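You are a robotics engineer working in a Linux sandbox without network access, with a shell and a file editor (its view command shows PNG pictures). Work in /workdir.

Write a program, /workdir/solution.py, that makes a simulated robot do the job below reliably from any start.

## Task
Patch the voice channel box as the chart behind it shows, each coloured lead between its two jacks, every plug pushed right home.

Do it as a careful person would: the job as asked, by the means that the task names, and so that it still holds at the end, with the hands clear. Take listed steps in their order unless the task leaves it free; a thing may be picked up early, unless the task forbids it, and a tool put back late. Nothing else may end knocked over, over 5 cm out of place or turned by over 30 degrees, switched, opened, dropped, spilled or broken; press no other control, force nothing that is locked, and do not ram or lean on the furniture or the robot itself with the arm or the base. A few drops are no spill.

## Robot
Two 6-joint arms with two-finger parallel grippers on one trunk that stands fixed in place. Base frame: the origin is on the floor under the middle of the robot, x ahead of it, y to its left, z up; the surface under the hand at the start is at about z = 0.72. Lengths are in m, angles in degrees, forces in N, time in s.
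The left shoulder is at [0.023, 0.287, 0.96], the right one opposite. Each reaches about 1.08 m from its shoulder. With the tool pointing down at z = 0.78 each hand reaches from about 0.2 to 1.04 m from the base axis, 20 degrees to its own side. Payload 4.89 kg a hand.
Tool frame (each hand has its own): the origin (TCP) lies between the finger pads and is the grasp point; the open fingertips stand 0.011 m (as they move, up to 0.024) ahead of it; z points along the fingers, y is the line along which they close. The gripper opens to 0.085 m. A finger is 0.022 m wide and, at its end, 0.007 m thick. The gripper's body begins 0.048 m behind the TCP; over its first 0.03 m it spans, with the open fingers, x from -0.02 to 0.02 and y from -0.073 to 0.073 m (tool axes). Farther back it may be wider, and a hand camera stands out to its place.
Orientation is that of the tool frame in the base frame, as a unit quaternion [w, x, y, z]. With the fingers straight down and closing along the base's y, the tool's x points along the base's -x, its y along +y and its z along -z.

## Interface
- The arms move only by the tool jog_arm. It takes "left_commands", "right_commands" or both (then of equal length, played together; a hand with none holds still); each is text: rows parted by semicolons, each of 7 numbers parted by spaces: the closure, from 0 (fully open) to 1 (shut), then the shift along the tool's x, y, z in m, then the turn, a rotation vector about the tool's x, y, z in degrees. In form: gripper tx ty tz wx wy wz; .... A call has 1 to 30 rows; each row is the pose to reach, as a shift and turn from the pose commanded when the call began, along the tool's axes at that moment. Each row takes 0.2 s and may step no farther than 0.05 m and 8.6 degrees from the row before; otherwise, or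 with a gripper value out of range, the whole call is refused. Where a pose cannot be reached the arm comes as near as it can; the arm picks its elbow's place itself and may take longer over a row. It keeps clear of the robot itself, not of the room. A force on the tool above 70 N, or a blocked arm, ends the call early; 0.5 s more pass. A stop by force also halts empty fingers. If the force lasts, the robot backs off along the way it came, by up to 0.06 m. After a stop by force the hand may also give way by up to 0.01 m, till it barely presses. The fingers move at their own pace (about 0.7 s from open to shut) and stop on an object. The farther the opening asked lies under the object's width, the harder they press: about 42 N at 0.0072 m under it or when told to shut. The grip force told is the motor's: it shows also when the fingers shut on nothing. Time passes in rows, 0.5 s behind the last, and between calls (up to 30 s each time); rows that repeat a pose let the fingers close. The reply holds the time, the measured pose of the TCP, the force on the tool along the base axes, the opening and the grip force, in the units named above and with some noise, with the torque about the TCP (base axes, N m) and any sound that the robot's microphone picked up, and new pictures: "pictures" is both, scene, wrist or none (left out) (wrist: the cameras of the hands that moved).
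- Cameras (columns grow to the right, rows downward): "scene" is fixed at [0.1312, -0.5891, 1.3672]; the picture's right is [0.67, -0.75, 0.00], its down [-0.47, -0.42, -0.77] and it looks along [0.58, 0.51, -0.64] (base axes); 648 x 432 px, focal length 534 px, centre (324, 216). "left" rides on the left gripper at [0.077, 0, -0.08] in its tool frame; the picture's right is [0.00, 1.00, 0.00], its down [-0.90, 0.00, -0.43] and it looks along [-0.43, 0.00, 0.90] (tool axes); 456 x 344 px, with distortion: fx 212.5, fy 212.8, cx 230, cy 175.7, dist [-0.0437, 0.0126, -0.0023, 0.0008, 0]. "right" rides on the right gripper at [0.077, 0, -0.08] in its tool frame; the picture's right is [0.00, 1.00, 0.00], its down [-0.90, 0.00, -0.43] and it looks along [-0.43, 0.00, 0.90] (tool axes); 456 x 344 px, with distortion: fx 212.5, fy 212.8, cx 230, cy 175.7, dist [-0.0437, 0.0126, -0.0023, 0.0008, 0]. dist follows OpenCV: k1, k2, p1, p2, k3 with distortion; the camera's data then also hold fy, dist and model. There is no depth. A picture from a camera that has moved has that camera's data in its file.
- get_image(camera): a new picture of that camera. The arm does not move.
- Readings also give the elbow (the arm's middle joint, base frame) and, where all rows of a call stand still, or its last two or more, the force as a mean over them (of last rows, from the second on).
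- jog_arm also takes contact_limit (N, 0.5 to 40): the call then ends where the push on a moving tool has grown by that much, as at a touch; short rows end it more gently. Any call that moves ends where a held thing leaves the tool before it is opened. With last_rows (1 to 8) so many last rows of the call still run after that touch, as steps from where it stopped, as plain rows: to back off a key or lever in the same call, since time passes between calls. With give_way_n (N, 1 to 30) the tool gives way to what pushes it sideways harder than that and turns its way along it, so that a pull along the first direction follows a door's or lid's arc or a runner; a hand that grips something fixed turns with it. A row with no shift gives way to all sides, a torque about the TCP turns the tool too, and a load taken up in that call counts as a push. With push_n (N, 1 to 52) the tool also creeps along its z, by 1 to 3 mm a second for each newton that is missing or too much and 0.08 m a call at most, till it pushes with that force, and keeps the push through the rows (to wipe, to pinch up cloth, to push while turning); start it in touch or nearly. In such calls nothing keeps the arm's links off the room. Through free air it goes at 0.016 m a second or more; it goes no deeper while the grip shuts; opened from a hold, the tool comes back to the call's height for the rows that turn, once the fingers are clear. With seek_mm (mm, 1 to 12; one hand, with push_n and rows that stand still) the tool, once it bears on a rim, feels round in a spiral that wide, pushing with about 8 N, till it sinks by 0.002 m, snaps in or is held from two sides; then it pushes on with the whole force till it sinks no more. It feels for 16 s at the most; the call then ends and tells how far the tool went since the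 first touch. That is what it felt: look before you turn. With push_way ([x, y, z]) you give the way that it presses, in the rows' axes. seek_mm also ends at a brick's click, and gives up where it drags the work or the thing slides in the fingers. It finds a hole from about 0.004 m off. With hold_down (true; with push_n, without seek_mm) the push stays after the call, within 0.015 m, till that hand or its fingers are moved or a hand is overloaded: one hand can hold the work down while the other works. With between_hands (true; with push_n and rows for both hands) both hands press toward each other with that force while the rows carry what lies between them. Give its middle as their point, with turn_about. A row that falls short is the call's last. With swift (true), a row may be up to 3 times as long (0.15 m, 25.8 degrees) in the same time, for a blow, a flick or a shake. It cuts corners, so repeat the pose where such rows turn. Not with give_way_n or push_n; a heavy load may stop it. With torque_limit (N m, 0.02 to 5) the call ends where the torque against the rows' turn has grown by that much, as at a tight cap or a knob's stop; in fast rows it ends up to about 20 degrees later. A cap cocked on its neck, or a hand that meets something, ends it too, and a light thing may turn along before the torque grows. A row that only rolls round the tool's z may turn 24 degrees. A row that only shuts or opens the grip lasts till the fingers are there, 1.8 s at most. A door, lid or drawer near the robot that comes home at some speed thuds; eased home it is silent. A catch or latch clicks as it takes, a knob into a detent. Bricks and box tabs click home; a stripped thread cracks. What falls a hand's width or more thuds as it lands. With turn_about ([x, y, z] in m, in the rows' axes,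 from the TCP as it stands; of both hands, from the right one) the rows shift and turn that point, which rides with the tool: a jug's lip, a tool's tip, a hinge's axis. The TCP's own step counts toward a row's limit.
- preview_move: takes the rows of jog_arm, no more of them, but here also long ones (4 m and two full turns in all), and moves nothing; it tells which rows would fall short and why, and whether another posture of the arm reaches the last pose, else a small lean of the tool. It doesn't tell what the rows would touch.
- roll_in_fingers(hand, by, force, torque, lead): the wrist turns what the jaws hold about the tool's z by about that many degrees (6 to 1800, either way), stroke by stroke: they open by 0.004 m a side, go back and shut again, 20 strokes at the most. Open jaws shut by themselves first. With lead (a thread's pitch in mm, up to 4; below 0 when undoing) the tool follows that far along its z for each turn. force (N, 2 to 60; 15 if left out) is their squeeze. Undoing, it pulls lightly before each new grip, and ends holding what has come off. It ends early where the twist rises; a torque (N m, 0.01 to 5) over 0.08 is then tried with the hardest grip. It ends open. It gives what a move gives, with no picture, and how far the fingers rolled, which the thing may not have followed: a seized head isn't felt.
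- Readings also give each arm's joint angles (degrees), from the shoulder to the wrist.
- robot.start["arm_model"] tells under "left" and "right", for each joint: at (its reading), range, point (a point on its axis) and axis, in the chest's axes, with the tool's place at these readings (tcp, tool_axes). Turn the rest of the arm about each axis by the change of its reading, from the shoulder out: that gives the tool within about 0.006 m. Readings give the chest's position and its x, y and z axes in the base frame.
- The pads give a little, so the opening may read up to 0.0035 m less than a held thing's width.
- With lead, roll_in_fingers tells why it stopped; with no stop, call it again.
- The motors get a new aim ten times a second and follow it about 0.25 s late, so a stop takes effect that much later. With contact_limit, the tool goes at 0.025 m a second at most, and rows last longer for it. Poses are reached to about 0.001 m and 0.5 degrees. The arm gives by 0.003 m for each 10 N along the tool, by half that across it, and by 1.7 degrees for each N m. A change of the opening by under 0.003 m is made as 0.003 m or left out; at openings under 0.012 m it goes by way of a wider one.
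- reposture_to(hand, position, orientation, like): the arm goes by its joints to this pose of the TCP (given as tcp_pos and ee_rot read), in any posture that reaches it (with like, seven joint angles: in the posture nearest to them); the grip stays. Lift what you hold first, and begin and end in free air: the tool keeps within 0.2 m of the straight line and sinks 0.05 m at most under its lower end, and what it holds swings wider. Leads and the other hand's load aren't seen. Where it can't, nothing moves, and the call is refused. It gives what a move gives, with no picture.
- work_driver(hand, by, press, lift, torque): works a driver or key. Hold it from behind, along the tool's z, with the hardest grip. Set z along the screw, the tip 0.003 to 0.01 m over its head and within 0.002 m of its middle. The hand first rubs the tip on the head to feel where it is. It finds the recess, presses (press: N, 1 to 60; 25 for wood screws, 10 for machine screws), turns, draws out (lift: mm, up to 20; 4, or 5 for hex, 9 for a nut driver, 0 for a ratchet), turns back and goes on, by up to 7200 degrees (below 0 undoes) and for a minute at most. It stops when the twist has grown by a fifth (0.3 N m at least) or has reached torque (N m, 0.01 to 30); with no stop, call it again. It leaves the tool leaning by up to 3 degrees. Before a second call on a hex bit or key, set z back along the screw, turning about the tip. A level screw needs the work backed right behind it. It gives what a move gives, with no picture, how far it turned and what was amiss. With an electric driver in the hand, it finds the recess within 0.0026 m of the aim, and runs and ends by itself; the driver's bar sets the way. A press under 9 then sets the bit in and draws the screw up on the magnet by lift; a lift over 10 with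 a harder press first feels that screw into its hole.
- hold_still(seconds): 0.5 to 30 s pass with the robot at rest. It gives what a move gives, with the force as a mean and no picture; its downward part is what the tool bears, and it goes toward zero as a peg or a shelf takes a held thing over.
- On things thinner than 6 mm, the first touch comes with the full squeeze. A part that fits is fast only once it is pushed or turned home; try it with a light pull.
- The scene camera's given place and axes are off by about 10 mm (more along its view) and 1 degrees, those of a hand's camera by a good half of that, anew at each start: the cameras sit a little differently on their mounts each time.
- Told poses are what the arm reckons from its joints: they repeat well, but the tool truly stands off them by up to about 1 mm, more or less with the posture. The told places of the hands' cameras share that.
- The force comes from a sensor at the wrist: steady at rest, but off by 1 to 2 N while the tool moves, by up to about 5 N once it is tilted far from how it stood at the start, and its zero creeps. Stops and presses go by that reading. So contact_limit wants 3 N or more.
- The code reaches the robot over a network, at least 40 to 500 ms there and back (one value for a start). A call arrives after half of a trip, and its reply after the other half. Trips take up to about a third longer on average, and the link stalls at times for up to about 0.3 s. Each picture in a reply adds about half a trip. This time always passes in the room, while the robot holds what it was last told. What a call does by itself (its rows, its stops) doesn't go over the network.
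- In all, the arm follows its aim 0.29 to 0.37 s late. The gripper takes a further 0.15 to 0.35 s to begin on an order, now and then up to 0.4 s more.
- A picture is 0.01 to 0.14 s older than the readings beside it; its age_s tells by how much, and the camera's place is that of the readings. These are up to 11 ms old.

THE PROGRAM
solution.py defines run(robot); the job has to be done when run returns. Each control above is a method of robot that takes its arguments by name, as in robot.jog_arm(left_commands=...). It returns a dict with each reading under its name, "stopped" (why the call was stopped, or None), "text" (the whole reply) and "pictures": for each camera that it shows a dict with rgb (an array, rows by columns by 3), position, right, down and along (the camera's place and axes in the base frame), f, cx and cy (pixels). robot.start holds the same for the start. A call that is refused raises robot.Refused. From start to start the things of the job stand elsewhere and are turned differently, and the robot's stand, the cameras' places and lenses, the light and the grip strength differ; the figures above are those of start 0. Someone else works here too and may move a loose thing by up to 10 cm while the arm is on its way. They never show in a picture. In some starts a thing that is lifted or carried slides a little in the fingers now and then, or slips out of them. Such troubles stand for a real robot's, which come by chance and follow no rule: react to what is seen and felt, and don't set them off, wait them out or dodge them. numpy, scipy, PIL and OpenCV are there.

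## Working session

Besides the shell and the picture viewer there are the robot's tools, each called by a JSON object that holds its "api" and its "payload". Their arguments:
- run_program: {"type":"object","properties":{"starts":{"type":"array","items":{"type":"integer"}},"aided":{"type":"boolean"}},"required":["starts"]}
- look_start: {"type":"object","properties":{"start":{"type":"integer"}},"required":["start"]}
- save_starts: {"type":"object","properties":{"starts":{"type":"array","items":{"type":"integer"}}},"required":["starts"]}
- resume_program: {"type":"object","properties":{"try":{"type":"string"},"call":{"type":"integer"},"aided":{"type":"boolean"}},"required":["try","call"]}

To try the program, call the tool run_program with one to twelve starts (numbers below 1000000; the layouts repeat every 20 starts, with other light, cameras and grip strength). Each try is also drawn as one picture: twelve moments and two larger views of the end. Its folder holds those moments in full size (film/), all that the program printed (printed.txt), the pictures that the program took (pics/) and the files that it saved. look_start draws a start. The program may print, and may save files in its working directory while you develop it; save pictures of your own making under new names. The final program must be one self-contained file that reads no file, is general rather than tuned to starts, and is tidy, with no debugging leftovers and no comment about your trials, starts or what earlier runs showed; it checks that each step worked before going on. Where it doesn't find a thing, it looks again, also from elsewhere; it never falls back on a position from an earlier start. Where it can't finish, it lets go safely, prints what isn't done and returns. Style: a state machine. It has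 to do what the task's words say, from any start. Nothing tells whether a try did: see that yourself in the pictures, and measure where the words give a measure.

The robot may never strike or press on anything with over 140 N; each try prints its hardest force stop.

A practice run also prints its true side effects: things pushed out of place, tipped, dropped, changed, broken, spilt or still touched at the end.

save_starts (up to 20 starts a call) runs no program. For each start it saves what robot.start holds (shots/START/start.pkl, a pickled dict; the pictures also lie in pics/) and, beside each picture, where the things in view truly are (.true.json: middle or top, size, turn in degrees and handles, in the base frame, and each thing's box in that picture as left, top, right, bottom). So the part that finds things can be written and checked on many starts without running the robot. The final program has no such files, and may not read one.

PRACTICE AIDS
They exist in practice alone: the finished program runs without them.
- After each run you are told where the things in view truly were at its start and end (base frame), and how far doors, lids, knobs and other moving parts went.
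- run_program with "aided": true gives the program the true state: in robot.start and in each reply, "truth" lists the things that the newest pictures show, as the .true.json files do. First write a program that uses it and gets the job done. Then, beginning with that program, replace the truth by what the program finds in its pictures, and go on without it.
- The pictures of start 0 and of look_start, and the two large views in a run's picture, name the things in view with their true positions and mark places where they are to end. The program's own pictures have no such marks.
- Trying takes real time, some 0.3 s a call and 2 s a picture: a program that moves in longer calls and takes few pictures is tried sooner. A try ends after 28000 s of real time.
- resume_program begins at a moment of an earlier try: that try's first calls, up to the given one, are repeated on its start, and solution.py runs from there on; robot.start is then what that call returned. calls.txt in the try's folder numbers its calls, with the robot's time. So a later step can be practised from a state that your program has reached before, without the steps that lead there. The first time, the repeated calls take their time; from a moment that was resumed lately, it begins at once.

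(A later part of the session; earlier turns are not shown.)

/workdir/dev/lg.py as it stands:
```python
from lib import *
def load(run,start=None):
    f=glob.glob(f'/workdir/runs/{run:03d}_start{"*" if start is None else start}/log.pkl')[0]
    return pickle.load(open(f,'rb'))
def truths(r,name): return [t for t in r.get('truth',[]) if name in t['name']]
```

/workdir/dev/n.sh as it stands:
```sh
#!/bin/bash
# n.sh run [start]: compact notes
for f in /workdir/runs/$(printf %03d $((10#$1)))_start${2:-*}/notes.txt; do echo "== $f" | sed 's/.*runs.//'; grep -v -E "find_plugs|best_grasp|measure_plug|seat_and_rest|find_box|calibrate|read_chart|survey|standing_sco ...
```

```bash
cd /workdir/dev && cat src/80_job.py
```

```text
# ---------------------------------------------------------------- the job

class Job:
    """The state machine: each state is a method that does one step and returns the next state."""

    def __init__(self, robot):
        self.arms = {hand: Arm(robot, hand) for hand in HANDS}
        self.room = Room()
        self.wiring = {}
        self.home, self.doubted = set(), set()
        self.last_seen = {}
        self.tries = Counter()
        self.colour = self.jack = self.grasp = self.arm = self.held = self.seat = self.once_gripped = None

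    # ------------------------------------------------------------ helpers

    def other(self, arm):
        return self.arms[other_hand(arm.hand)]

    def arm_near(self, place):
        return self.arms["left" if place[1] > 0 else "right"]

    def anchor(self):
        """The jack in which the other plug of the lead in work stands, or None."""
        return next((jack for jack in self.wiring[self.colour] if jack in self.room.seated and jack != self.jack), None)

    def depth(self):
        """How far the held plug's tip should be under the panel."""
        return self.seat.place[2] + PIN - self.arm.pose.place[2]

    def count_as_empty(self):
        self.home.discard(self.jack)
        self.doubted.discard(self.jack)
        self.room.seated.pop(self.jack)

    def before_box(self):
        """The pose in front of the box from which the hand goes to its seat."""
        return self.seat.shifted(UP * LIFT_OVER_CORDS - heading(self.seat.yaw) * (0.13 - ROW_V[self.jack[0]]))

    def travel(self, arm, goal):
        margin, poses = route(self.room, arm, goal, self.other(arm))
        return all(arm.move(pose) for pose in poses) if margin > -0.02 else arm.feel_along(poses, 8)

    def park(self, arm):
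        goal = parking_pose(arm.hand)
        if arm.pose.steps_to(goal, 0.01, 3.0) > 1 and not self.travel(arm, goal):
            arm.feel(arm.pose.shifted(heading(90 * SIDE[arm.hand]) * 0.08 + UP * 0.02), 5)
            self.travel(arm, goal)

    def look(self, arm, target, distance, yaw, tilt):
        """A picture of target from about this distance, or from farther where the hand needs more room."""
        self.park(self.other(arm))
        arm.closure = 0.0
        poses = [camera_pose(target, distance + farther, yaw, tilt + steeper)
                 for farther in (0.0, 0.03, 0.06, 0.10, 0.14) for steeper in (0, 10, 20)]
        gaps = [min(self.room.clearance(arm.hand, pose, FULL_OPENING, True), 0.015) for pose in poses]
        if max(gaps) > 0:
            self.travel(arm, poses[int(np.argmax(gaps))])
        return arm.view()

    def look_twice(self, arm, target, distance, yaw=0.0):
        yaw -= 15 * SIDE[arm.hand]
        target = target + heading(yaw) * 0.1 * distance
        return [self.look(arm, target, distance, yaw, tilt) for tilt in (5, 33)]

    def loose_plugs(self, views, middle, half, least):
        plugs = find_plugs(views, self.colour, middle, half, least)
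        seated = [self.room.box.jack(jack) + UP * SHOULDER for jack in self.room.seated]
        return [plug for plug in plugs if self.room.to_box(plug.point(np.array([0.0, SHOULDER]))).min() > 0.003
                and self.room.to_chart(plug.middle) > 0.008 and plug.middle[2] > TABLE_Z
                and (plug.middle[2] < TABLE_Z + 0.015 or plug.score > least + 0.08)
                and all(np.linalg.norm(plug.middle - place) > 0.02 for place in seated)]

    def search(self):
        """The loose plugs of the lead in work, sought first where they were last seen."""
        middle = self.room.box.middle
        places = [np.array([middle[0] + x, middle[1] + y, TABLE_Z])
                  for x, y in ((-0.05, 0.24), (-0.05, -0.24), (-0.18, 0.0), (0.05, 0.0))]
        if self.colour in self.last_seen:
            places.insert(0, self.last_seen[self.colour])
        yaw = (0, 35, -35)[self.tries["search", self.colour] % 3]
        for place in places:
            views = self.look_twice(self.arm_near(place), place, 0.38, yaw)
            self.room.map_table(views, self.colour)
            for rough in self.loose_plugs(views, place, (0.24, 0.28), 0.6)[:3]:
                views = self.look_twice(self.arm_near(rough.middle), rough.middle, 0.23, yaw)
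                plugs = self.loose_plugs(views, rough.middle, (0.09, 0.09), 0.8)
                if plugs:
                    self.last_seen[self.colour] = plugs[0].middle
                    return plugs
        return []

    # ------------------------------------------------------------ states

    def find_box(self):
        for hand, (y, tilt) in itertools.product(HANDS[::-1], ((0.0, 25), (0.12, 35), (-0.12, 15))):
            arm = self.arms[hand]
            self.room.box = find_box(self.look(arm, np.array([0.72, y, TABLE_Z]), 0.44, 0.0, tilt))
            if self.room.box is not None:
                return self.calibrate
        return self.finish

    def read_chart(self):
        box = self.room.box
        for hand, (yaw, tilt) in itertools.product(HANDS, ((0, 65), (20, 70), (-20, 60))):
            view = self.look(self.arms[hand], box.middle + [0.22, 0.0, 0.13], 0.42, yaw, tilt)
            chart = find_chart(view, box)
            self.room.chart = chart or self.room.chart
            wiring = chart and read_wiring(view, chart)
            if wiring:
                self.wiring = {colour: wiring[colour] for colour in patching_order(wiring)}
                return self.survey
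        return self.finish

    def calibrate(self):
        for hand in HANDS[::-1]:
            arm, box = self.arms[hand], self.room.box
            views, panels, result = [], [], None
            for yaw, tilt in ((0, 8), (35, 25), (0, 50), (-35, 25), (20, 40), (-20, 40), (0, 20)):
                view = self.look(arm, box.middle, 0.23, box.yaw + yaw, tilt)
                panel = find_box(view)
                if panel is not None:
                    views.append(view)
                    panels.append(panel)
                result = calibrate(views, panels) if len(views) >= 4 else None
                if result is not None:
                    break
            if result is None:
                return self.retry("calibrate", 3, self.find_box)
            arm.mount, self.room.box = result
        return self.read_chart

    def survey(self):
        found = []
        for arm in self.arms.values():
            place = self.room.box.middle + [-0.06, 0.26 * SIDE[arm.hand], -PANEL_HEIGHT]
            views = self.look_twice(arm, place, 0.42)
            self.room.map_table(views)
            for self.colour in COLOURS:
                found += self.loose_plugs(views, place, (0.24, 0.28), 0.75)
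        self.last_seen = {plug.colour: plug.middle for plug in sorted(found, key=lambda plug: plug.score)}
        return self.choose

    def retry(self, what, most, state):
        self.tries[what] += 1
        return state if self.tries[what] <= most else self.finish

    def choose(self):
        """Picks the next jack: a lead's empty ones first, then those whose plug is not home."""
        for colour, jacks in self.wiring.items():
            left = sorted((jack for jack in jacks if jack not in self.home),
                          key=lambda jack: (jack in self.room.seated, jack[0] == "IN"))
            if left and self.tries[colour] < MOST_TRIES:
                self.colour, self.jack = colour, left[0]
                self.tries[colour] += 1
                self.tries["push"] = 0
                return self.check_box
        return self.inspect

    def check_box(self):
        """Looks at the box, which may have been moved, and at the table in front of it."""
        box = self.room.box
        arm = self.arm_near(self.last_seen.get(self.colour, box.middle))
        view = self.look(arm, box.middle - heading(box.yaw) * 0.05, 0.36, box.yaw, 22)
        self.room.map_table([view], self.colour)
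        panel = find_box(view, box)
        if panel is None or panel.gap_to(box) > 0.0022:
            return self.measure_box
        return self.fetch()

    def measure_box(self):
        for (yaw, tilt), arm in itertools.product(((0, 15), (30, 25), (-30, 25)), self.arms.values()):
            rough = find_box(self.look(arm, self.room.box.middle, 0.40, yaw, tilt))
            panel = rough and find_box(self.look(arm, rough.middle, 0.24, rough.yaw + yaw, tilt), rough)
            if panel is not None:
                self.room.box = panel
                break
        return self.fetch()

    def fetch(self):
        self.once_gripped = self.push
        return self.reach_in if self.jack in self.room.seated else self.locate

    def locate(self):
        self.grasp = best_grasp(self.room, self.search(), HANDS)
        if self.grasp is not None:
            self.arm = self.arms[self.grasp.hand]
            return self.aim
        self.tries["search", self.colour] += 1
        if self.anchor() is not None and self.tries["search", self.colour] % 2 == 0:
            self.jack, self.once_gripped = self.anchor(), self.unplug
            return self.reach_in
        return self.choose

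    def aim(self):
        """Measures the chosen plug from close by and brings the open hand before it."""
        arm, grasp = self.arm, self.grasp
        self.park(self.other(arm))
        arm.closure = 0.0
        views = [arm.view() for pose in side_lookouts(self.room, grasp) if self.travel(arm, pose)]
        if not self.travel(arm, grasp.lookout().shifted(UP * 0.04)) or not arm.feel(grasp.lookout(), 6):
            return self.withdraw
        views.append(arm.view())
        plug = measure_plug(views, grasp.plug) if len(views) > 1 else fit_plug(views, grasp.plug, False)
        if plug.score < 0.7 or np.linalg.norm(plug.middle - grasp.plug.middle) > 0.012:
            return self.withdraw
        self.grasp = grasp.fitted_to(plug)
        return self.take

    def take(self):
        arm, pose = self.arm, self.grasp.pose
        arm.grip(GRASP_OPENING)
        if not arm.feel(pose.shifted(UP * 0.02), 6):
            return self.withdraw
        arm.feel(pose.shifted(-UP * 0.003), 4, 0.002)
        short = arm.pose.place[2] - pose.place[2]
        if short > 0.004:
            return self.withdraw
        arm.move(pose.shifted(UP * max(short + 0.0012, 0.0)))
        arm.grip(0.0)
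        self.held = arm.pose.to_tool(self.grasp.plug)
        self.held.middle[1] = 0.0
        if not arm.holds_something() or not arm.feel(arm.pose.shifted(UP * 0.06 - self.grasp.plug.way * 0.02), 8):
            return self.let_go
        return self.carry if self.grasp.direct and arm.holds_plug() else self.stage

    def withdraw(self):
        self.arm.feel(self.arm.pose.backed(0.03).shifted(UP * 0.06), 8)
        return self.choose

    def let_go(self):
        self.last_seen[self.colour] = self.arm.pose.place * [1, 1, 0] + UP * TABLE_Z
        self.arm.grip(max(GRASP_OPENING, self.arm.opening + 0.01))
        return self.withdraw

    def put_down(self):
        """After a carry that was stopped: lowers what the hand still holds until it touches, and lets go."""
        arm = self.arm
        if arm.holds_something():
            lower = [arm.pose.shifted(-UP * drop) for drop in np.arange(0.0, arm.pose.place[2] - TABLE_Z, 0.01)]
            clear = list(itertools.takewhile(lambda pose: self.room.clearance(arm.hand, pose, arm.opening) > 0.01, lower))
            arm.feel_along(clear[-1:], 5)
        return self.let_go

    def lay_other_end(self, goal, landing):
        """Lifts the lead clear of the table and lowers it till its other plug touches down at landing."""
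        arm = self.arm
        here = arm.pose.place
        hang = Pose(np.r_[here[:2], HANG_HEIGHT], goal.yaw, goal.pitch)
        over = Pose(np.r_[landing[:2] - heading(goal.yaw)[:2] * 0.05, HANG_HEIGHT], goal.yaw, goal.pitch)
        if not (arm.feel_along([arm.pose.raised_to(0.95), hang], 12) and arm.move(over, 0.012)):
            return False
        arm.stand(10)
        return arm.move(over.shifted(UP * (TABLE_Z + 0.26 - HANG_HEIGHT)), 0.015)

    def straighten_cord(self, goal):
        """Draws the cord taut from its seated plug, for a bend in it would pull the held plug back to the box."""
        arm = self.arm
        slack, taut = taut_line(self.room, arm.hand, self.held, self.anchor(), goal)
        if not arm.feel_along([arm.pose.raised_to(0.92), slack], 8):
            return False
        arm.feel(taut, 3.5, 0.003)
        arm.stand(10)
        return arm.holds_something() and arm.feel_along([slack, goal.raised_to(0.88)], 8)

    def stage(self):
        """Lays the held plug in front of the box, where it can be taken directly."""
        arm, held = self.arm, self.held
        rest = best_of(resting_places(self.room, self.colour, self.anchor() or self.jack))
        yaw = own_yaw(arm.hand, bearing(-rest.way * np.sign(held.way[0])))
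        pitch = -np.degrees(np.arctan(held.way[2] / held.way[0]))
        goal = pose_with(held.middle, rest.middle, yaw, pitch)
        if self.anchor() is None:
            aside = np.sign(np.cross(rest.way, arm.pose.place - rest.middle)[2]) * np.cross(UP, rest.way)
            lifted = self.lay_other_end(goal, rest.point(-0.04) + aside * 0.14)
        else:
            lifted = self.straighten_cord(goal)
        if not (lifted and arm.feel(goal.shifted(UP * 0.04), 12)):
            return self.put_down
        arm.feel(goal.shifted(-UP * 0.002), 4)
        return self.let_go

    def carry(self):
        """Brings the plug before the box; a lead's other plug is left on the table in front, if it is still loose."""
        arm = self.arm
        if self.anchor() is None:
            self.seat, rest = seat_and_rest(self.room, arm.hand, self.held, self.jack)
            self.last_seen[self.colour] = rest.middle
            lifted = self.lay_other_end(self.seat, rest.point(0.02))
        else:
            self.seat = best_of(seats(self.room, arm.hand, self.held, self.jack))
            lifted = arm.feel(arm.pose.raised_to(self.before_box().place[2]), 8)
        return self.line_up if lifted and arm.feel(self.before_box(), 8) and arm.holds_plug() else self.put_down

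    def line_up(self):
        """Makes sure that the box still stands where it stood, and takes the plug over the cords to its jack."""
        arm = self.arm
        panel = find_box(arm.view(), self.room.box)
        if panel is not None and panel.gap_to(self.room.box) > 0.003:
            self.room.box = panel
            self.seat = best_of(seats(self.room, arm.hand, self.held, self.jack))
        return self.enter if arm.feel(self.seat.shifted(UP * LIFT_OVER_CORDS), 8) else self.back_out

    def back_out(self):
        """Takes a plug that would not go in away from the box, to be grasped anew."""
        arm = self.arm
        if not arm.holds_something():
            return self.let_go
        arm.feel_along([arm.pose.raised_to(self.before_box().place[2]), self.before_box()], 8)
        return self.stage

    def enter(self):
        """Feels for the jack's mouth; each try allows for another turn of the plug in the fingers."""
        arm, held, yaw = self.arm, self.held, self.seat.yaw
        arm.heard = ""
        search = MouthSearch()
        for _ in range(8):
            ahead, aside = search.best()
            self.held = Plug(held.colour, held.middle, Rotation.from_rotvec([0.0, ahead / TIP, 0.0]).apply(held.way))
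            self.seat = upright_pose(self.held, self.room.box.jack(self.jack) + heading(yaw + 90) * aside, yaw)
            above = self.seat.shifted(UP * LIFT_OVER_JACK)
            if not arm.feel(above, 9):
                break
            arm.feel(above.shifted(-UP * 0.015), 9, 0.001)
            if self.depth() > 0.007:
                return self.push
            if not arm.holds_plug():
                break
            search.missed(ahead, aside, self.depth())
            arm.move(above)
        return self.back_out

    def push(self):
        """Pushes the plug till it snaps in.  If it has slid in the fingers it is taken anew, else a cord is in the way."""
        arm = self.arm
        arm.feel(replace(self.seat, place=arm.told_place - UP * (PIN + 0.014 - self.depth())), 27, 0.002)
        if arm.force > 8:
            arm.move(replace(self.seat, place=arm.pose.place + UP * 0.001))
        if self.depth() < 0.010 and arm.holds_plug():
            return self.back_out
        self.room.seated[self.jack] = self.colour
        snapped = "snap" in arm.heard or self.jack in self.doubted
        if snapped and proud_by(arm.view(), self.room.box.jack(self.jack)) < HOME_WITHIN:
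            self.home.add(self.jack)
            return self.release
        self.tries["push"] += 1
        if self.tries["push"] > 2 * MOST_SWEEPS + 1:
            return self.release
        self.once_gripped = self.push if self.tries["push"] % 2 else self.sweep
        return self.regrip

    def regrip(self):
        """Lets the plug stand in its jack and takes it anew, squarely and high enough to push it home."""
        arm = self.arm
        depth = min(self.depth(), 0.025)
        arm.grip(RELEASE_OPENING)
        self.held = squarely_held(self.colour)
        self.seat = upright_pose(self.held, self.room.box.jack(self.jack), self.seat.yaw)
        arm.feel(self.seat.shifted(UP * (PIN - depth)), 8)
        return self.grip_standing

    def draw_out(self):
        if not self.arm.feel(self.seat.shifted(UP * (LIFT_OVER_JACK + 0.005)), 35, 0.002) or not self.arm.holds_plug():
            return False
        self.count_as_empty()
        return True

    def sweep(self):
        """Draws the plug out and over the cord that lay under it, then sweeps the cords off the jack with its pin."""
        arm = self.arm
        if not self.draw_out():
            return self.release
        beside = self.seat.shifted(heading(self.seat.yaw + 90) * 0.006 * (-1) ** (self.tries["push"] // 2))
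        if not arm.feel_along([self.seat.shifted(UP * LIFT_OVER_CORDS), beside.shifted(UP * (PIN + 0.008))], 8):
            return self.back_out
        arm.feel(beside.shifted(UP * (PIN - 0.008)), 4, 0.001)
        self.held = replace(self.held, middle=self.held.point(-self.depth()))
        self.seat = upright_pose(self.held, self.room.box.jack(self.jack), self.seat.yaw)
        skim = self.seat.shifted(UP * (PIN + 0.0008))
        arm.move(skim)
        for end in sweeps(self.room, arm.hand, skim, self.jack, 45 * (self.tries["push"] // 2)):
            arm.feel(end, 4, 0.003)
            arm.move(skim, 0.006)
        return self.enter if arm.holds_plug() else self.back_out

    def reach_in(self):
        """Brings the open fingers round a plug that stands in its jack."""
        self.held = squarely_held(self.colour)
        self.arm, self.seat = best_of((merit, (arm, seat)) for arm in self.arms.values()
                                      for merit, seat in seats(self.room, arm.hand, self.held, self.jack))
        arm, around = self.arm, self.seat.shifted(UP * (0.0 if self.jack in self.home else 0.006))
        arm.heard = ""
        self.park(self.other(arm))
        if not self.travel(arm, self.before_box().shifted(UP * 0.03)):
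            return self.withdraw
        arm.grip(GRASP_OPENING)
        if not arm.feel_along([around.backed(0.04).shifted(UP * 0.02 - heading(around.yaw) * 0.04),
                               around.backed(0.03), around], 8):
            return self.release
        return self.grip_standing

    def grip_standing(self):
        self.arm.grip(0.0)
        if self.arm.opening > 0.005:
            return self.once_gripped
        self.count_as_empty()
        return self.release

    def unplug(self):
        """Draws a plug out again, so that its lead can be lifted and laid anew."""
        return self.carry if self.draw_out() else self.release

    def release(self):
        """Opens the hand and takes it away; where a cord holds it back, it returns and tries the other way out."""
        arm = self.arm
        arm.grip(RELEASE_OPENING)
        seat = replace(self.seat, place=arm.pose.place)
        for way in [way_out(seat), way_out_of_loop(seat)] * 2:
            passed = list(itertools.takewhile(lambda pose: arm.feel(pose, 4), way))
            if len(passed) == len(way):
                break
            for pose in passed[::-1]:
                arm.move(pose, 0.01)
        return self.choose

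    def inspect(self):
        """Looks at the box from three sides; a plug that does not show in its jack is taken in hand again."""
        box = self.room.box
        views = [self.look(self.arm_near(box.middle), box.middle + UP * 0.02, 0.27, box.yaw + yaw, 52) for yaw in (-35, 0, 35)]
        scores = {jack: standing_score(views, self.room.seated[jack], box.jack(jack)) for jack in self.home - self.doubted}
        unseen = {jack for jack, score in scores.items() if score < 0.0}
        self.home -= unseen
        self.doubted |= unseen
        return self.retry("inspect", 3, self.choose) if unseen else self.finish

    def finish(self):
        for arm in self.arms.values():
            self.park(arm)
        if not self.wiring:
            print("Not done: the box or its chart could not be read, so no lead is patched.")
        for colour, jacks in self.wiring.items():
            for row, column in set(jacks) - self.home:
                print(f"Not done: the {colour} plug is not home in {MODULES[column]} {row}.")
        return None

    def run(self):
        state = self.find_box
        while state is not None:
            state = state()


def run(robot):
    Job(robot).run()
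```

```bash
cd /workdir/dev && cat devtail.py; cat src/30_panel.py; cat resume.py
```

```text
# ======== development wrapper
import pickle, time, traceback, os
np.set_printoptions(precision=4, suppress=True, linewidth=200)
DEV = dict(scene=False, stop_after=None, peek=('push', 'back_out', 'put_down'))
class Rec:
    def __init__(s, robot):
        s.r = robot; s.start = robot.start; s.Refused = robot.Refused; s.log = []; s.clock = 0; s.n = 0; s.tag = ''; s.notes = open('notes.txt', 'w'); s.job = None
    def say(s, *a):
        print(f'[{s.n} {s.clock:.0f}s]', *a, file=s.notes, flush=True)
    def jog_arm(s, **k):
        try: rep = s.r.jog_arm(**k)
        except s.Refused as e: s.say('  !! refused', e); raise
        s.n += 1; s.clock = rep['clock']
        h = 'left' if 'left_commands' in k else 'right'
        s.log.append((s.n, s.tag, h, {a: b for a, b in rep.items() if a != 'text'}))
        if 'left_commands' in k and 'right_commands' in k and 'right hand' in (rep['stopped'] or ''): h = 'right'
        for a in rep:
            if 'out of reach' in a: s.say('  !! reach', s.tag, a[:6], rep[a])
        for x in HANDS:
            if rep[x + '_joint angles'][5] > 140: s.say('  !! fold', s.tag, x, rep[x + '_joint angles'])
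        if (rep['stopped'] or rep.get('heard')) and not (s.tag in ('take', 'stage', 'enter', 'sweep') and k.get('contact_limit') in (4, 9) and 'as much' in (rep['stopped'] or '') and not rep.get('heard')):
            s.say('  !', s.tag, h, rep[h + '_tcp_pos'], 'F', rep[h + '_force'], 'open', rep[h + '_opening'], 'lim', k.get('contact_limit'), rep.get('heard', ''), (rep['stopped'] or '').replace('the force on the tool changed by as much as was asked', 'contact').split('; the commanded')[0])
        return rep
    def get_image(s, **k):
        rep = s.r.get_image(**k); s.n += 1
        j = s.job
        s.log.append((s.n, s.tag, k['camera'], {**{a: b for a, b in rep.items() if a != 'text'}, 'ctx': dict(
            colour=j.colour, jack=j.jack, holder=j.arm and j.arm.hand, held=j.held and (j.held.middle.copy(), j.held.way.copy()), seated=dict(j.room.seated), home=set(j.home), seat=j.seat and (j.seat.place, j.seat.yaw, j.seat.pitch), last_seen=dict(j.last_seen), covered=np.packbits(j.room.covered),
            box=j.room.box and (j.room.box.middle, j.room.box.yaw), chart=j.room.chart and (j.room.chart.middle, j.room.chart.yaw),
            arms={h: (a.pose.place, a.pose.yaw, a.pose.pitch, a.mount, a.opening) for h, a in j.arms.items()})}))
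        return rep
    def __getattr__(s, name):
        return getattr(s.r, name)
def _wrap(name, rec, fmt):
    f = globals()[name]
    def g(*a, **k):
        r = f(*a, **k); rec.say('   ', name, fmt(r, *a)); return r
    globals()[name] = g
def _pl(p): return f'({p.middle[0]:.3f},{p.middle[1]:.3f},{p.middle[2]:.3f} b{bearing(p.way):.0f} e{np.degrees(np.arcsin(p.way[2])):.0f} s{p.score:.2f})'
def _true(rec, job):
    r = ([{}] + [e[3] for e in rec.log if 'truth' in e[3]])[-1]
    T = [t for t in r.get('truth', []) if t['name'] == f'{job.colour} jumper plug']
    if not T or job.jack is None or job.arm is None: return ''
    j = job.room.box.jack(job.jack); t = min(T, key=lambda t: np.linalg.norm(t['centre'] - j)); d = (t['centre'] - j) * 1e3
    return f"true {d @ heading(job.arm.pose.yaw):.1f} {d @ heading(job.arm.pose.yaw + 90):.1f} {d[2]:.1f} tilt {t['tilt']} pitch {job.arm.pose.pitch:.0f}"
def _near(rec, p):
    r = [e[3] for e in rec.log if 'truth' in e[3]]
    T = [t for t in r[-1]['truth'] if t['name'] == f'{p.colour} jumper plug'] if r else []
    if not T: return ''
    c = p.point(0.0135); t = min(T, key=lambda t: np.linalg.norm(t['centre'] - c)); d = (t['centre'] - c) * 1e3; side = unit(np.cross(UP, p.way))
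    return f"err along {d @ p.way:.1f} side {d @ side:.1f} up {d @ np.cross(p.way, side):.1f} rise {t['tilt'] - 90 - p.rise():.0f}"
def run(robot):
    rec = Rec(robot); job = Job(rec); rec.job = job
    _wrap('best_grasp', rec, lambda g, room, plugs, *a: ' '.join(map(_pl, plugs)) + ' -> ' + (g and f'{g.hand} {_pl(g.plug)} pitch {g.pose.pitch:.0f} yaw {g.pose.yaw:.0f} direct {g.direct} merit {g.merit:.2f}' or 'None'))
    _wrap('seat_and_rest', rec, lambda r, room, *a: f'turn {r[0].yaw - room.box.yaw:.0f} rest {_pl(r[1])} rel {wrapped(bearing(-r[1].way) - r[0].yaw):.0f}')
    _wrap('measure_plug', rec, lambda p, v, *a: f'{len(v)} {_pl(p)} ' + _near(rec, p))
    _wrap('find_plugs', rec, lambda r, v, c, *a: c + ' ' + ' '.join(map(_pl, r)))
    _wrap('find_box', rec, lambda p, v, near=None: f'{rec.tag} ' + (f'{p.gap_to(near) * 1e3:.1f}' if p and near else str(p and 'ok')))
    _wrap('proud_by', rec, lambda p, *a: f'{p * 1e3:.1f} ' + _true(rec, job))
    _wrap('standing_score', rec, lambda p, v, c, *a: f'{c} {p:.2f}')
    _r = route
    def route_(*a):
        r = _r(*a)
        if r[0] < -0.005: rec.say('    tight route', rec.tag, round(r[0], 3))
        return r
    globals()['route'] = route_
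    _m = MouthSearch.missed
    def missed(self, *a):
        rec.say('    missed', np.round(np.array(a) * 1e3, 1), _true(rec, job)); _m(self, *a)
    MouthSearch.missed = missed
    globals().get('dev_setup', lambda *a: None)(rec, job)
    counts = Counter(); last = ''
    try:
        state = globals().get('dev_first', lambda j: j.find_box)(job)
        while state is not None:
            rec.tag = state.__name__; counts[rec.tag] += 1
            if rec.tag in DEV['peek'] and job.arm: job.arm.view()
            if rec.tag == 'choose' and DEV.get('side', False) and last == 'release' and job.anchor():
                tag = rec.tag; rec.tag = 'side'; a = job.arm; b = job.room.box
                a.closure = 0.0; job.travel(a, camera_pose(b.point([0.04, 0.0]) + UP * 0.07, 0.27, b.yaw - 65 * SIDE[a.hand], 66)); a.view(); rec.tag = tag
            last = rec.tag
            if rec.tag not in ('choose', 'check_box', 'aim', 'take', 'withdraw'): rec.say(rec.tag, job.colour, job.jack, _true(rec, job) if rec.tag in ('enter', 'push', 'release', 'regrip', 'grip_standing', 'back_out', 'unplug') else '')
            state = state()
            if DEV['stop_after'] and counts[DEV['stop_after'][0]] >= DEV['stop_after'][1]: break
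    except Exception:
        traceback.print_exc(file=rec.notes); print(traceback.format_exc()[-600:])
    finally:
        Z = {}
        for e in rec.log:
            for c in COLOURS:
                T = [t for t in e[3].get('truth', []) if t['name'] == c + ' jumper plug']
                if len(T) == 2: Z[c] = [round((t['centre'][2] - 0.772) * 1e3) for t in T]
        if Z: print('proud', *[f'{c[0]}{z}' for c, z in Z.items() if any(z)], end=' ')
        rec.notes.close()
        print('home', len(job.home), 't', round(rec.clock), *[f'{k} {v}' for k, v in counts.items() if k in ('locate', 'stage', 'put_down', 'back_out', 'regrip', 'reach_in', 'unplug', 'measure_box', 'sweep')])
        for e in rec.log:
            for p in e[3].get('pictures', {}).values(): p.pop('rgb', None) if DEV.get('light') else None
        pickle.dump((robot.start, rec.log), open('log.pkl', 'wb'))
# ---------------------------------------------------------------- the panel and the chart

def module_u(column):
    return (column - 2.5) * MODULE_WIDTH


@dataclass
class Panel:
    """The box's panel, or its drawing on the chart.  yaw is the way that its back edge lies."""
    middle: np.ndarray
    yaw: float
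    slope: float = 0.0
    scale: float = 1.0

    def axes(self):
        slope = np.radians(self.slope)
        return np.array([heading(self.yaw - 90), -heading(self.yaw) * np.cos(slope) - UP * np.sin(slope)])

    def point(self, uv):
        return self.middle + np.asarray(uv) @ self.axes() * self.scale

    def jack(self, jack):
        return self.point([module_u(jack[1]), ROW_V[jack[0]]])

    def moved(self, change):
        return Panel(self.middle + change[:3], self.yaw + np.degrees(change[3]), self.slope, self.scale)

    def gap_to(self, other):
        corners = np.array([[-1, -1], [-1, 1], [1, -1], [1, 1]]) * BOX_HALF
        return flat_distance(self.point(corners), other.point(corners)).max()


def panel_edges():
    """Points on the panel's edges: their place, their normal and the change of colour along it."""
    dark = np.full(3, 0.45)
    edges = []
    for row, column in JACKS:
        for angle in np.arange(0, 360, 18):
            normal = heading(angle)[:2]
            edges.append(([module_u(column), ROW_V[row]] + normal * RING_RADIUS, normal,
                          MODULE_RGB[column] - RING_RGB[row]))
    for column, colour in enumerate(MODULE_RGB):
        for shift, sign in itertools.product((-0.011, -0.007, 0.007, 0.011), (-1, 1)):
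            u = module_u(column) + shift
            edges.append(([u, sign * MODULE_HALF_LENGTH], [0, sign], dark - colour))
            edges.append(([u, -0.037 + sign * 0.0047], [0, sign], colour - dark))
    for column, change in enumerate(np.diff(MODULE_RGB, axis=0)):
        for v in np.arange(-0.042, 0.061, 0.009):
            edges.append(([module_u(column + 0.5), v], [1, 0], change - change.mean()))
    places, normals, changes = (np.array(part, float) for part in zip(*edges))
    return places, normals, unit(changes)


EDGE_UV, EDGE_NORMAL, EDGE_CHANGE = panel_edges()
ON_RING = np.arange(len(EDGE_UV)) < 20 * len(JACKS)


def pattern(rgb):
    """Hue and brightness, scaled so that they count alike in matching."""
    total = rgb.sum(-1) + 0.6
    return np.stack([(rgb[..., 0] - rgb[..., 1]) / total, (rgb[..., 2] - rgb[..., 1]) / total,
                     0.04 * np.minimum(total, 6.0)], -1).astype(np.float32)


def uv_grid(half_u, half_v, step):
    u = np.arange(-round(half_u / step), round(half_u / step) + 1) * step
    v = np.arange(-round(half_v / step), round(half_v / step) + 1) * step
    return np.stack(np.meshgrid(u, v), -1)


def panel_colours(uv):
    """What the bare panel shows at these places."""
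    u, v = uv[..., 0], uv[..., 1]
    column = np.clip(np.floor(u / MODULE_WIDTH + 3), 0, 5).astype(int)
    rgb = MODULE_RGB[column]
    rgb[(np.abs(u - module_u(column)) < 0.014) & (np.abs(v + 0.037) < 0.0047)] = 0.45
    for row, jack_column in JACKS:
        radius = np.hypot(u - module_u(jack_column), v - ROW_V[row])
        rgb[radius < RING_RADIUS] = RING_RGB[row]
        rgb[radius < 0.0036] = 0.4
    rgb[(np.abs(u) > 3 * MODULE_WIDTH) | (np.abs(v) > MODULE_HALF_LENGTH)] = 0.5
    return rgb


def match_panel(view, guesses, reach_u, reach_v):
    """Slides the panel's pattern over the plane of each guess and returns the best fit."""
    step = 0.003
    template = pattern(cv2.GaussianBlur(panel_colours(uv_grid(0.129, 0.072, step)), (0, 0), 0.7))
    image = pattern(cv2.GaussianBlur(view.balanced(), (0, 0), 0.8))
    grid = uv_grid(0.129 + reach_u, 0.072 + reach_v, step)
    half = np.array(template.shape[:2]) // 2
    best, best_score = None, -1.0
    for guess in guesses:
        seen = view.sample(image, guess.point(grid))
        seen[::2, ::2] += 0.02
        scores = cv2.matchTemplate(seen, template, cv2.TM_CCOEFF_NORMED)
        at = np.unravel_index(np.argmax(scores), scores.shape)
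        if scores[at] > best_score:
            best_score = scores[at]
            best = Panel(guess.point(grid[tuple(at + half)]), guess.yaw, guess.slope, guess.scale)
    return best


def trace_edges(view, panel, reach, wanted=True):
    """Looks for each edge within reach; returns those found, their rays and their sharpness."""
    offsets = np.linspace(-1, 1, 33) * (reach + 0.002)
    step = offsets[1] - offsets[0]
    points = panel.point(EDGE_UV[:, None] + EDGE_NORMAL[:, None] * offsets[:, None])
    profile = np.einsum("eoc,ec->eo", view.sample(view.balanced(), points), EDGE_CHANGE)
    rise = ndimage.gaussian_filter1d(profile, max(0.0006 / step, 1.0), axis=1, order=1, mode="nearest")
    peak = np.argmax(rise, 1)
    inner = np.clip(peak, 1, len(offsets) - 2)
    before, top, after = (rise[np.arange(len(peak)), inner + k] for k in (-1, 0, 1))
    found = offsets[inner] + step * 0.5 * (before - after) / np.minimum(before - 2 * top + after, -1e-9)
    good = (wanted & view.sees(points).all(1) & (np.abs(offsets[peak]) <= reach) & (top / step > 45)).nonzero()[0]
    hits = panel.point(EDGE_UV[good] + EDGE_NORMAL[good] * found[good, None])
    pixels_per_metre = np.linalg.norm(view.project(points[good, 17]) - view.project(points[good, 16]), axis=1) / step
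    return good, (hits - view.place) @ view.axes, np.minimum(pixels_per_metre, 1500.0)


def edge_errors(view, panel, traced):
    """How far the traced edges lie from those of this panel, in about pixels."""
    good, rays, pixels_per_metre = traced
    axes = panel.axes()
    normal = np.cross(*axes)
    rays = rays @ view.axes.T
    hits = view.place + rays * ((panel.middle - view.place) @ normal / (rays @ normal))[:, None]
    uv = (hits - panel.middle) @ axes.T / panel.scale
    return np.sum((uv - EDGE_UV[good]) * EDGE_NORMAL[good], 1) * pixels_per_metre


def fit_panel(view, panel, reaches=(0.006, 0.004, 0.002, 0.0015)):
    """Draws a panel onto the edges in the picture; returns it and the share of edges that agree."""
    errors = np.zeros(0)
    for reach in reaches:
        traced = trace_edges(view, panel, reach)
        if len(traced[0]) < 30:
            return panel, 0.0
        fit = least_squares(lambda c: np.r_[edge_errors(view, panel.moved(c), traced), 100 * c[2]],
                            np.zeros(4), loss="cauchy", f_scale=250 * reach, x_scale=[1e-3, 1e-3, 1e-3, 1e-2])
        panel, errors = panel.moved(fit.x), fit.fun[:-1]
    return panel, np.count_nonzero(np.abs(errors) < 0.6) / len(EDGE_UV)


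def find_box(view, near=None):
    """The box's panel in this picture, or None."""
    if near is not None:
        panel, share = fit_panel(view, near, (0.003, 0.002, 0.0015))
        if share > 0.4:
            return panel
    middle = np.array([0.68, 0.0, TABLE_Z + PANEL_HEIGHT])
    guess = match_panel(view, [Panel(middle, yaw) for yaw in range(-60, 61, 4)], 0.36, 0.30)
    panel, share = fit_panel(view, guess)
    return panel if share > 0.4 else None


def calibrate(views, panels):
    """The camera's mount and the panel's place from several views of it, or None if they clash."""
    mount = np.zeros(6)
    traces = [trace_edges(view, panel, 0.0015, ON_RING) for view, panel in zip(views, panels)]
    panel = panels[0]

    def errors(change):
        for view in views:
            view.set_mount(change[:6])
        return np.concatenate([edge_errors(view, panel.moved(change[6:]), traced)
                               for view, traced in zip(views, traces)])

    for loss, scale in (("soft_l1", 2.0), ("cauchy", 0.3)):
        fit = least_squares(lambda c: np.r_[errors(c), 30 * c[:3], 15 * c[3:6]], np.r_[mount, np.zeros(4)],
                            loss=loss, f_scale=scale, x_scale=1e-3)
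        mount, panel = fit.x[:6], panel.moved(fit.x[6:])
    errors(np.r_[mount, np.zeros(4)])
    worst = max(np.median(np.abs(edge_errors(view, panel, traced))) for view, traced in zip(views, traces))
    return (mount, panel) if worst < 0.6 and np.linalg.norm(mount[:3]) < 0.03 else None


def find_chart(view, box):
    """The drawing on the chart behind the box, or None."""
    height = TABLE_Z + CHART_DRAWING_UP * np.sin(np.radians(CHART_SLOPE))
    guesses = [Panel(np.array([box.middle[0] + back, box.middle[1], height]), yaw, CHART_SLOPE, CHART_SCALE)
               for back in np.arange(0.12, 0.42, 0.015) for yaw in range(-20, 21, 5)]
    chart, share = fit_panel(view, match_panel(view, guesses, 0.21, 0.012))
    return chart if share > 0.35 else None


def read_wiring(view, chart):
    """The two jacks of each colour as the chart marks them, or None if some are hidden."""
    margin = np.array([[u, v] for u in (-0.145, 0.145) for v in np.linspace(-0.06, 0.06, 9)])
    paper = np.percentile(view.sample(view.rgb, chart.point(margin)), 75, axis=0)
    wiring = {colour: [] for colour in COLOURS}
    for jack in JACKS:
        spots = chart.point(uv_grid(0.001, 0.001, 0.001) + [module_u(jack[1]), ROW_V[jack[0]]])
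        rgb = view.sample(view.rgb, spots).mean((0, 1)) / paper * 1.7
        scores = {colour: colour_likeness(rgb, colour) for colour in COLOURS}
        colour = max(scores, key=scores.get)
        if scores[colour] > 0.55:
            wiring[colour].append(jack)
    return wiring if all(len(jacks) == 2 for jacks in wiring.values()) else None


import glob
def restore(job, run):
    """Takes the job's state from the newest picture before the resumed moment."""
    start = job.arms['left'].robot.start
    for f in glob.glob(f'/workdir/runs/{run:03d}_*/log.pkl'):
        st, log = pickle.load(open(f, 'rb'))
        hit = [k for k, e in enumerate(log) if abs(e[3].get('clock', -9) - start['clock']) < 0.8 and all(np.allclose(e[3][h + '_tcp_pos'], start[h + '_tcp_pos'], atol=0.002) for h in HANDS)]
        if hit: break
    else: raise RuntimeError('no match')
    c = [e[3]['ctx'] for e in log[:hit[-1] + 2] if 'ctx' in e[3]][-1]
    job.colour, job.jack = c['colour'], c['jack']
    job.room.seated = dict(c['seated']); job.room.box = Panel(*c['box']); job.room.chart = Panel(*c['chart'], CHART_SLOPE, CHART_SCALE)
    job.wiring = {'blue':[('OUT',3),('IN',5)],'white':[('OUT',4),('IN',3)],'yellow':[('OUT',2),('IN',4)],'red':[('OUT',0),('IN',2)]}
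    for h, a in job.arms.items():
        a.mount = c['arms'][h][3]; a.closure = 1.0 if a.opening < 0.017 else float(np.clip(1 - a.opening / 0.085, 0, 1))
    job.arm = job.arms[c['holder']]; job.held = c['held'] and Plug(job.colour, *c['held'])
    job.home = set(c.get('home', c['seated'])); job.seat = c.get('seat') and Pose(*c['seat']); job.last_seen = dict(c.get('last_seen', {}))
    for e in log[:hit[-1] + 1]:
        if e[1] in ('survey', 'check_box') and 'ctx' in e[3]: job.room.map_table([View(e[3]['pictures'][e[2]], e[3]['ctx']['arms'][e[2]][3])], job.colour)
def report(job, tag):
    arm = job.arm; r = [e[3] for e in arm.robot.log if 'clock' in e[3]][-1]; h = arm.hand
    j = job.room.box.jack(job.jack); est = arm.pose.to_room(job.held); f = heading(arm.pose.yaw); side = heading(arm.pose.yaw + 90)
    T = [t for t in r.get('truth', []) if t['name'] == job.colour + ' jumper plug']
    t = min(T, key=lambda t: np.linalg.norm(t['centre'] - j)) if T else None
    F = np.array(r.get(h + '_mean force', r[h + '_force'])); M = np.array(r[h + '_torque']); tip = est.point(TIP) - j
    print(f"{tag:8s} t{r['clock']:.0f} tip {tip@f*1e3:5.1f} {tip@side*1e3:5.1f} {tip[2]*1e3:5.1f} pitch {arm.pose.pitch:.1f} F {F@f:5.1f} {F@side:5.1f} {F[2]:5.1f} M {M@side:5.2f} op {arm.opening*1e3:.1f}",
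          t and f"true c {(t['centre']-j)@f*1e3:.1f} {(t['centre']-j)[2]*1e3:.1f} tilt {t['tilt']}", arm.heard, (arm.stopped or '')[:20], [v for k, v in r.items() if 'went' in k], file=arm.robot.notes)
```

```bash
cd /workdir/dev && ./n.sh 37 12 | head -150
```

```text
037_start12/notes.txt
[33] locate blue O3 
[54] stage blue O3 
[64] let_go blue O3 
[68] locate blue O3 
[89] carry blue O3 
[97] line_up blue O3 
[99] enter blue O3 true 1.0 0.1 108.6 tilt 2 pitch 45
[101] missed [ 0.5 0. -0.3] true 0.5 0.9 34.6 tilt 2 pitch 46
[104] missed [ 4.5 0. -0.8] true 1.8 0.7 34.6 tilt 7 pitch 50
[107] missed [9. 0. 0.5] true 2.7 1.2 34.6 tilt 13 pitch 56
[111] push blue O3 true 0.5 0.9 24.6 tilt 1 pitch 41
[112] ! push right [0.765, -0.0488, 0.7986] F [-5.6, -2.2, 29.9] o144 lim 27 snap 
[114] proud_by -1.0 true -0.4 0.4 5.6 tilt 0 pitch 41
[114] release blue O3 true -0.4 0.4 5.6 tilt 0 pitch 41
[121] locate blue I5 
[148] carry blue I5 
[151] line_up blue I5 
[153] enter blue I5 true 41.5 82.0 5.6 tilt 0 pitch 45
[155] missed [ 0.5 0. -0.6] true 0.9 -0.1 34.6 tilt 3 pitch 46
[158] missed [ 5. 0. -0.5] true 2.8 -0.6 34.6 tilt 8 pitch 51
[161] missed [ 9. 0. -0.] true 3.8 -0.9 34.6 tilt 13 pitch 56
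[165] push blue I5 true -0.1 0.2 24.6 tilt 2 pitch 41
[166] ! push left [0.7403, -0.1283, 0.7989] F [-3.3, 6.5, 27.8] o144 lim 27 snap 
[168] proud_by -0.5 true -0.1 0.2 5.6 tilt 1 pitch 41
[168] release blue I5 true -0.1 0.2 5.6 tilt 1 pitch 41
[174] locate white O4 
[196] carry white O4 
[198] !! reach carry right row 11 (row 11: joint 3 at its end (1 is at the shoulder); short by 0.005 m and 4.0 degrees)
[199] put_down white O4 
[199] let_go white O4 
[200] ! let_go right [0.712, 0.2588, 0.976] F [-0.2, -0.1, 1.6] o252 lim None thud 
[201] !! reach withdraw right row 5 (row 5: joint 3 at its end (1 is at the shoulder); short by 0.006 m and 0.0 degrees)
[205] locate white O4 
[211] tight route locate -0.006
[226] carry white O4 
[235] line_up white O4 
[237] enter white O4 true 0.5 -0.6 109.6 tilt 8 pitch 50
[239] missed [0.5 0. 0.3] true 1.5 -0.6 34.6 tilt 8 pitch 51
[243] push white O4 true 1.5 0.4 25.6 tilt 4 pitch 55
[244] ! push left [0.7654, -0.0724, 0.7922] F [-4.8, 6.5, 25.5] o133 lim 27 snap 
[246] proud_by 0.0 true -0.5 0.4 5.6 tilt 1 pitch 55
[246] release white O4 true -0.5 0.4 5.6 tilt 1 pitch 55
[253] locate white I3 
[269] tight route aim -0.006
[284] stage white I3 
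[289] ! stage right [0.6218, -0.1178, 1.1159] F [2.1, 0.7, -2.6] o14 lim 3.5 r25 contact
[296] let_go white I3 
[301] locate white I3 
[324] carry white I3 
[327] line_up white I3 
[329] enter white I3 true 41.7 -40.4 5.6 tilt 0 pitch 45
[331] missed [ 0.5 0. -0.2] true 4.1 0.1 34.6 tilt 3 pitch 46
[334] missed [4.5 0. 0.3] true 4.1 0.1 34.6 tilt 7 pitch 51
[337] missed [8. 0. 1.1] true 5.1 -0.2 34.6 tilt 11 pitch 55
[341] push white I3 true 1.0 -0.1 25.6 tilt 4 pitch 41
[343] regrip white I3 true -1.0 0.5 10.6 tilt 1 pitch 41
[345] grip_standing white I3 true -1.0 0.5 10.6 tilt 1 pitch 45
[347] push white I3 true -1.0 0.5 10.6 tilt 0 pitch 45
[348] ! push right [0.7169, -0.0494, 0.7955] F [-4.4, -3.3, 29.1] o133 lim 27 snap 
[350] proud_by -1.0 true -1.0 0.5 5.6 tilt 1 pitch 45
[350] release white I3 true -1.0 0.5 5.6 tilt 1 pitch 45
[357] locate yellow O2 
[380] carry yellow O2 
[389] line_up yellow O2 
[391] enter yellow O2 true -0.1 -0.8 109.6 tilt 1 pitch 45
[394] push yellow O2 true -0.6 0.1 24.6 tilt 0 pitch 46
[395] ! push right [0.7481, 0.0164, 0.7968] F [-4.6, -2.5, 31.5] o133 lim 27 snap 
[397] proud_by -0.8 true -0.6 0.1 5.6 tilt 1 pitch 46
[397] release yellow O2 true -0.6 0.1 5.6 tilt 1 pitch 46
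[405] locate yellow I4 
[426] carry yellow I4 
[429] line_up yellow I4 
[431] enter yellow I4 true 40.8 82.7 5.6 tilt 0 pitch 45
[434] push yellow I4 true -1.1 -0.0 24.6 tilt 0 pitch 45
[436] regrip yellow I4 true -1.1 -0.0 8.6 tilt 0 pitch 46
[438] grip_standing yellow I4 true -1.1 -0.0 8.6 tilt 1 pitch 45
[440] push yellow I4 true -1.1 -0.0 8.6 tilt 1 pitch 45
[441] ! push right [0.729, -0.0885, 0.7969] F [-0.5, -0.9, 5.4] o137 lim 27 snap r11 contact
[442] proud_by -1.2 true -1.1 -0.0 4.6 tilt 0 pitch 46
[442] release yellow I4 true -1.1 -0.0 4.6 tilt 0 pitch 46
[449] locate red O0 
[471] carry red O0 
[480] line_up red O0 
[482] enter red O0 true -1.5 -0.0 108.6 tilt 2 pitch 45
[485] push red O0 true -0.2 0.5 24.6 tilt 1 pitch 46
[486] ! push left [0.7241, 0.0787, 0.7979] F [0.4, 3.4, 4.1] o133 lim 27 snap r19 contact
[487] proud_by -1.0 true -1.5 -0.0 5.6 tilt 0 pitch 47
[487] release red O0 true -1.5 -0.0 5.6 tilt 0 pitch 47
[494] locate red I2 
[519] stage red I2 
[523] ! stage left [0.5911, 0.0428, 1.1075] F [2.1, 0.1, -0.9] o14 lim 3.5 r22 contact
[529] let_go red I2 
[534] locate red I2 
[557] carry red I2 
[560] line_up red I2 
[562] enter red I2 true 40.9 82.7 5.6 tilt 0 pitch 45
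[565] push red I2 true -1.1 -0.0 24.6 tilt 0 pitch 46
[566] ! push left [0.7066, -0.0094, 0.8024] F [1.5, 2.6, 4.5] o133 lim 27 r17 contact
[566] regrip red I2 true -1.1 -0.0 10.6 tilt 1 pitch 47
[568] grip_standing red I2 true -0.8 1.0 11.6 tilt 1 pitch 45
[570] push red I2 true -1.1 -0.0 11.6 tilt 1 pitch 45
[571] ! push left [0.7062, -0.0094, 0.799] F [0.7, 1.3, 4.3] o133 lim 27 r11 contact
[571] regrip red I2 true -1.1 0.0 10.6 tilt 0 pitch 46
[573] grip_standing red I2 true -0.8 1.0 10.6 tilt 1 pitch 46
[574] sweep red I2 
[587] enter red I2 true -2.3 -0.7 35.6 tilt 2 pitch 45
[590] push red I2 true -2.0 0.3 25.6 tilt 1 pitch 46
[591] ! push left [0.7073, -0.0095, 0.8015] F [2.6, 0.9, 3.2] o133 lim 27 r18 contact
[591] regrip red I2 true -1.1 -0.0 8.6 tilt 0 pitch 46
[593] grip_standing red I2 true -0.8 1.0 8.6 tilt 1 pitch 45
[595] push red I2 true -1.1 -0.0 8.6 tilt 1 pitch 45
[596] ! push left [0.7063, -0.0096, 0.8003] F [0.9, 1.6, 4.3] o133 lim 27 r10 contact
[596] regrip red I2 true -1.1 -0.0 8.6 tilt 1 pitch 46
[598] grip_standing red I2 true -0.8 1.0 8.6 tilt 1 pitch 45
[599] sweep red I2 
[612] enter red I2 true -0.1 -0.3 36.6 tilt 1 pitch 45
[615] push red I2 true -1.1 -0.0 25.6 tilt 0 pitch 46
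[616] ! push left [0.7054, -0.0103, 0.8009] F [0.7, 1.7, 2.2] o133 lim 27 r19 contact
[616] regrip red I2 true -1.1 -0.0 8.6 tilt 1 pitch 47
[618] grip_standing red I2 true -1.1 -0.0 8.6 tilt 1 pitch 46
[620] push red I2 true -1.1 -0.0 8.6 tilt 1 pitch 46
[621] ! push left [0.706, -0.0101, 0.8015] F [1.4, 1.5, 4.0] o133 lim 27 r10 contact
[621] regrip red I2 true -1.1 -0.0 8.6 tilt 1 pitch 47
[623] grip_standing red I2 true -1.1 -0.0 8.6 tilt 1 pitch 46
[624] sweep red I2 
[637] enter red I2 true 0.2 0.7 36.6 tilt 4 pitch 45
[639] missed [0.5 0. 0.1] true -1.1 -0.0 34.6 tilt 4 pitch 46
[642] missed [4.5 0. 0.4] true 0.9 -0.5 34.6 tilt 9 pitch 51
[645] missed [8. 0. 0.9] true 2.1 0.1 34.6 tilt 13 pitch 55
[649] push red I2 true -1.1 -0.0 25.6 tilt 1 pitch 41
[650] ! push left [0.7071, -0.0093, 0.8016] F [1.7, 1.2, 2.6] o133 lim 27 r19 contact
[650] regrip red I2 true -1.1 -0.0 8.6 tilt 1 pitch 43
[652] grip_standing red I2 true -1.1 -0.0 8.6 tilt 1 pitch 46
[654] push red I2 true -1.1 -0.0 8.6 tilt 1 pitch 46
[655] ! push left [0.7066, -0.0102, 0.8006] F [-2.3, -0.7, 2.6] o137 lim 27 r10 contact
[655] regrip red I2 true -1.1 0.0 7.6 tilt 1 pitch 47
[657] grip_standing red I2 true -1.1 -0.0 8.6 tilt 1 pitch 46
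[658] sweep red I2 
[671] enter red I2 true -2.0 0.3 35.6 tilt 1 pitch 45
[674] push red I2 true -1.1 -0.0 25.6 tilt 0 pitch 46
[675] ! push left [0.7066, -0.0095, 0.7981] F [2.4, 0.8, 2.0] o133 lim 27 snap r17 contact
[676] proud_by -0.8 true -1.1 -0.0 5.6 tilt 0 pitch 46
[676] release red I2 true -1.1 -0.0 5.6 tilt 0 pitch 46
[680] inspect red I2 
[691] finish red I2 
```

```bash
cd /workdir/dev && for s in 1 3 8 9 11 12; do echo "== $s"; grep -E "find_box (check_box|line_up|measure)" ../runs/037_start$s/notes.txt | awk '{print $4 ":" $5}' | sed 's/check_box/c/; s/line_up/l/; s/measure_box/M/' | tr '\n' ' '; echo; done; cat sh.py
```

```text
== 1
c:0.3 l:1.6 c:0.7 l:0.8 c:0.4 c:0.4 l:0.5 c:0.6 c:0.8 c:0.3 l:0.6 c:0.5 c:0.4 c:0.3 l:0.9 c:0.4 l:0.6 c:0.7 l:0.3 c:0.8 l:2.0 c:0.7 l:0.8 
== 3
c:2.2 l:2.8 c:0.9 c:2.1 l:2.8 c:0.9 c:2.3 M:ok M:0.5 l:2.1 c:2.3 M:ok M:0.4 c:3.1 M:ok M:0.5 l:2.7 c:2.9 M:ok M:0.1 c:3.1 M:ok M:0.2 l:2.4 c:2.6 M:ok M:0.4 l:0.8 c:0.9 c:0.9 l:0.5 c:1.1 l:1.0 
== 8
c:1.8 l:1.5 c:1.7 l:1.6 c:0.8 l:0.7 c:1.5 l:1.5 c:1.9 c:1.8 l:1.6 c:2.0 l:0.6 c:0.7 l:1.6 c:0.6 l:0.2 
== 9
c:2.7 M:ok M:0.8 l:4.0 c:1.6 l:0.6 c:2.5 M:ok M:0.4 c:2.6 M:ok M:0.8 l:2.7 c:2.5 M:ok M:0.5 l:3.1 c:1.9 l:1.2 c:1.8 l:2.1 c:2.9 M:ok M:0.6 l:1.8 c:0.6 c:0.6 l:0.6 
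== 11
c:2.7 M:ok M:1.0 c:2.7 M:ok M:0.7 l:4.2 c:4.7 M:ok M:0.5 l:0.8 c:0.6 l:0.7 c:0.9 l:1.0 c:2.8 M:ok M:0.7 l:1.2 c:3.2 M:ok M:0.5 l:2.9 c:3.6 M:ok M:0.2 l:1.1 c:0.7 l:2.1 c:0.5 l:0.8 
== 12
c:1.4 c:1.6 l:1.4 c:0.3 l:0.3 c:0.4 c:0.6 l:0.2 c:1.8 c:1.4 l:1.0 c:1.5 l:2.1 c:1.3 l:1.1 c:0.4 l:1.2 c:0.4 c:0.4 l:0.4 
# sh.py run start tags cols scale [first last] : pictures taken in those states
from lg import *
import sys
run,start=int(sys.argv[1]),int(sys.argv[2]); tags=sys.argv[3].split(','); cols=int(sys.argv[4]); sc=float(sys.argv[5])
lo,hi=(int(sys.argv[6]),int(sys.argv[7])) if len(sys.argv)>6 else (0,10**6)
st,log=load(run,start); ims=[]
for n,tag,h,r in log:
    if (tag in tags or tags==['all']) and lo<=n<=hi and h in r.get('pictures',{}) and 'rgb' in r['pictures'][h]:
        i=np.asarray(r['pictures'][h]['rgb'])[...,::-1]
        i=np.ascontiguousarray(i[::-1,::-1]) if h!='scene' else cv2.resize(i,(456,304),interpolation=cv2.INTER_AREA)
        cv2.putText(i,f'{n} {tag} {h}',(3,14),0,0.5,(0,255,255),1); ims.append(i)
mont(ims,cols,'z.png',sc); print(len(ims))
```

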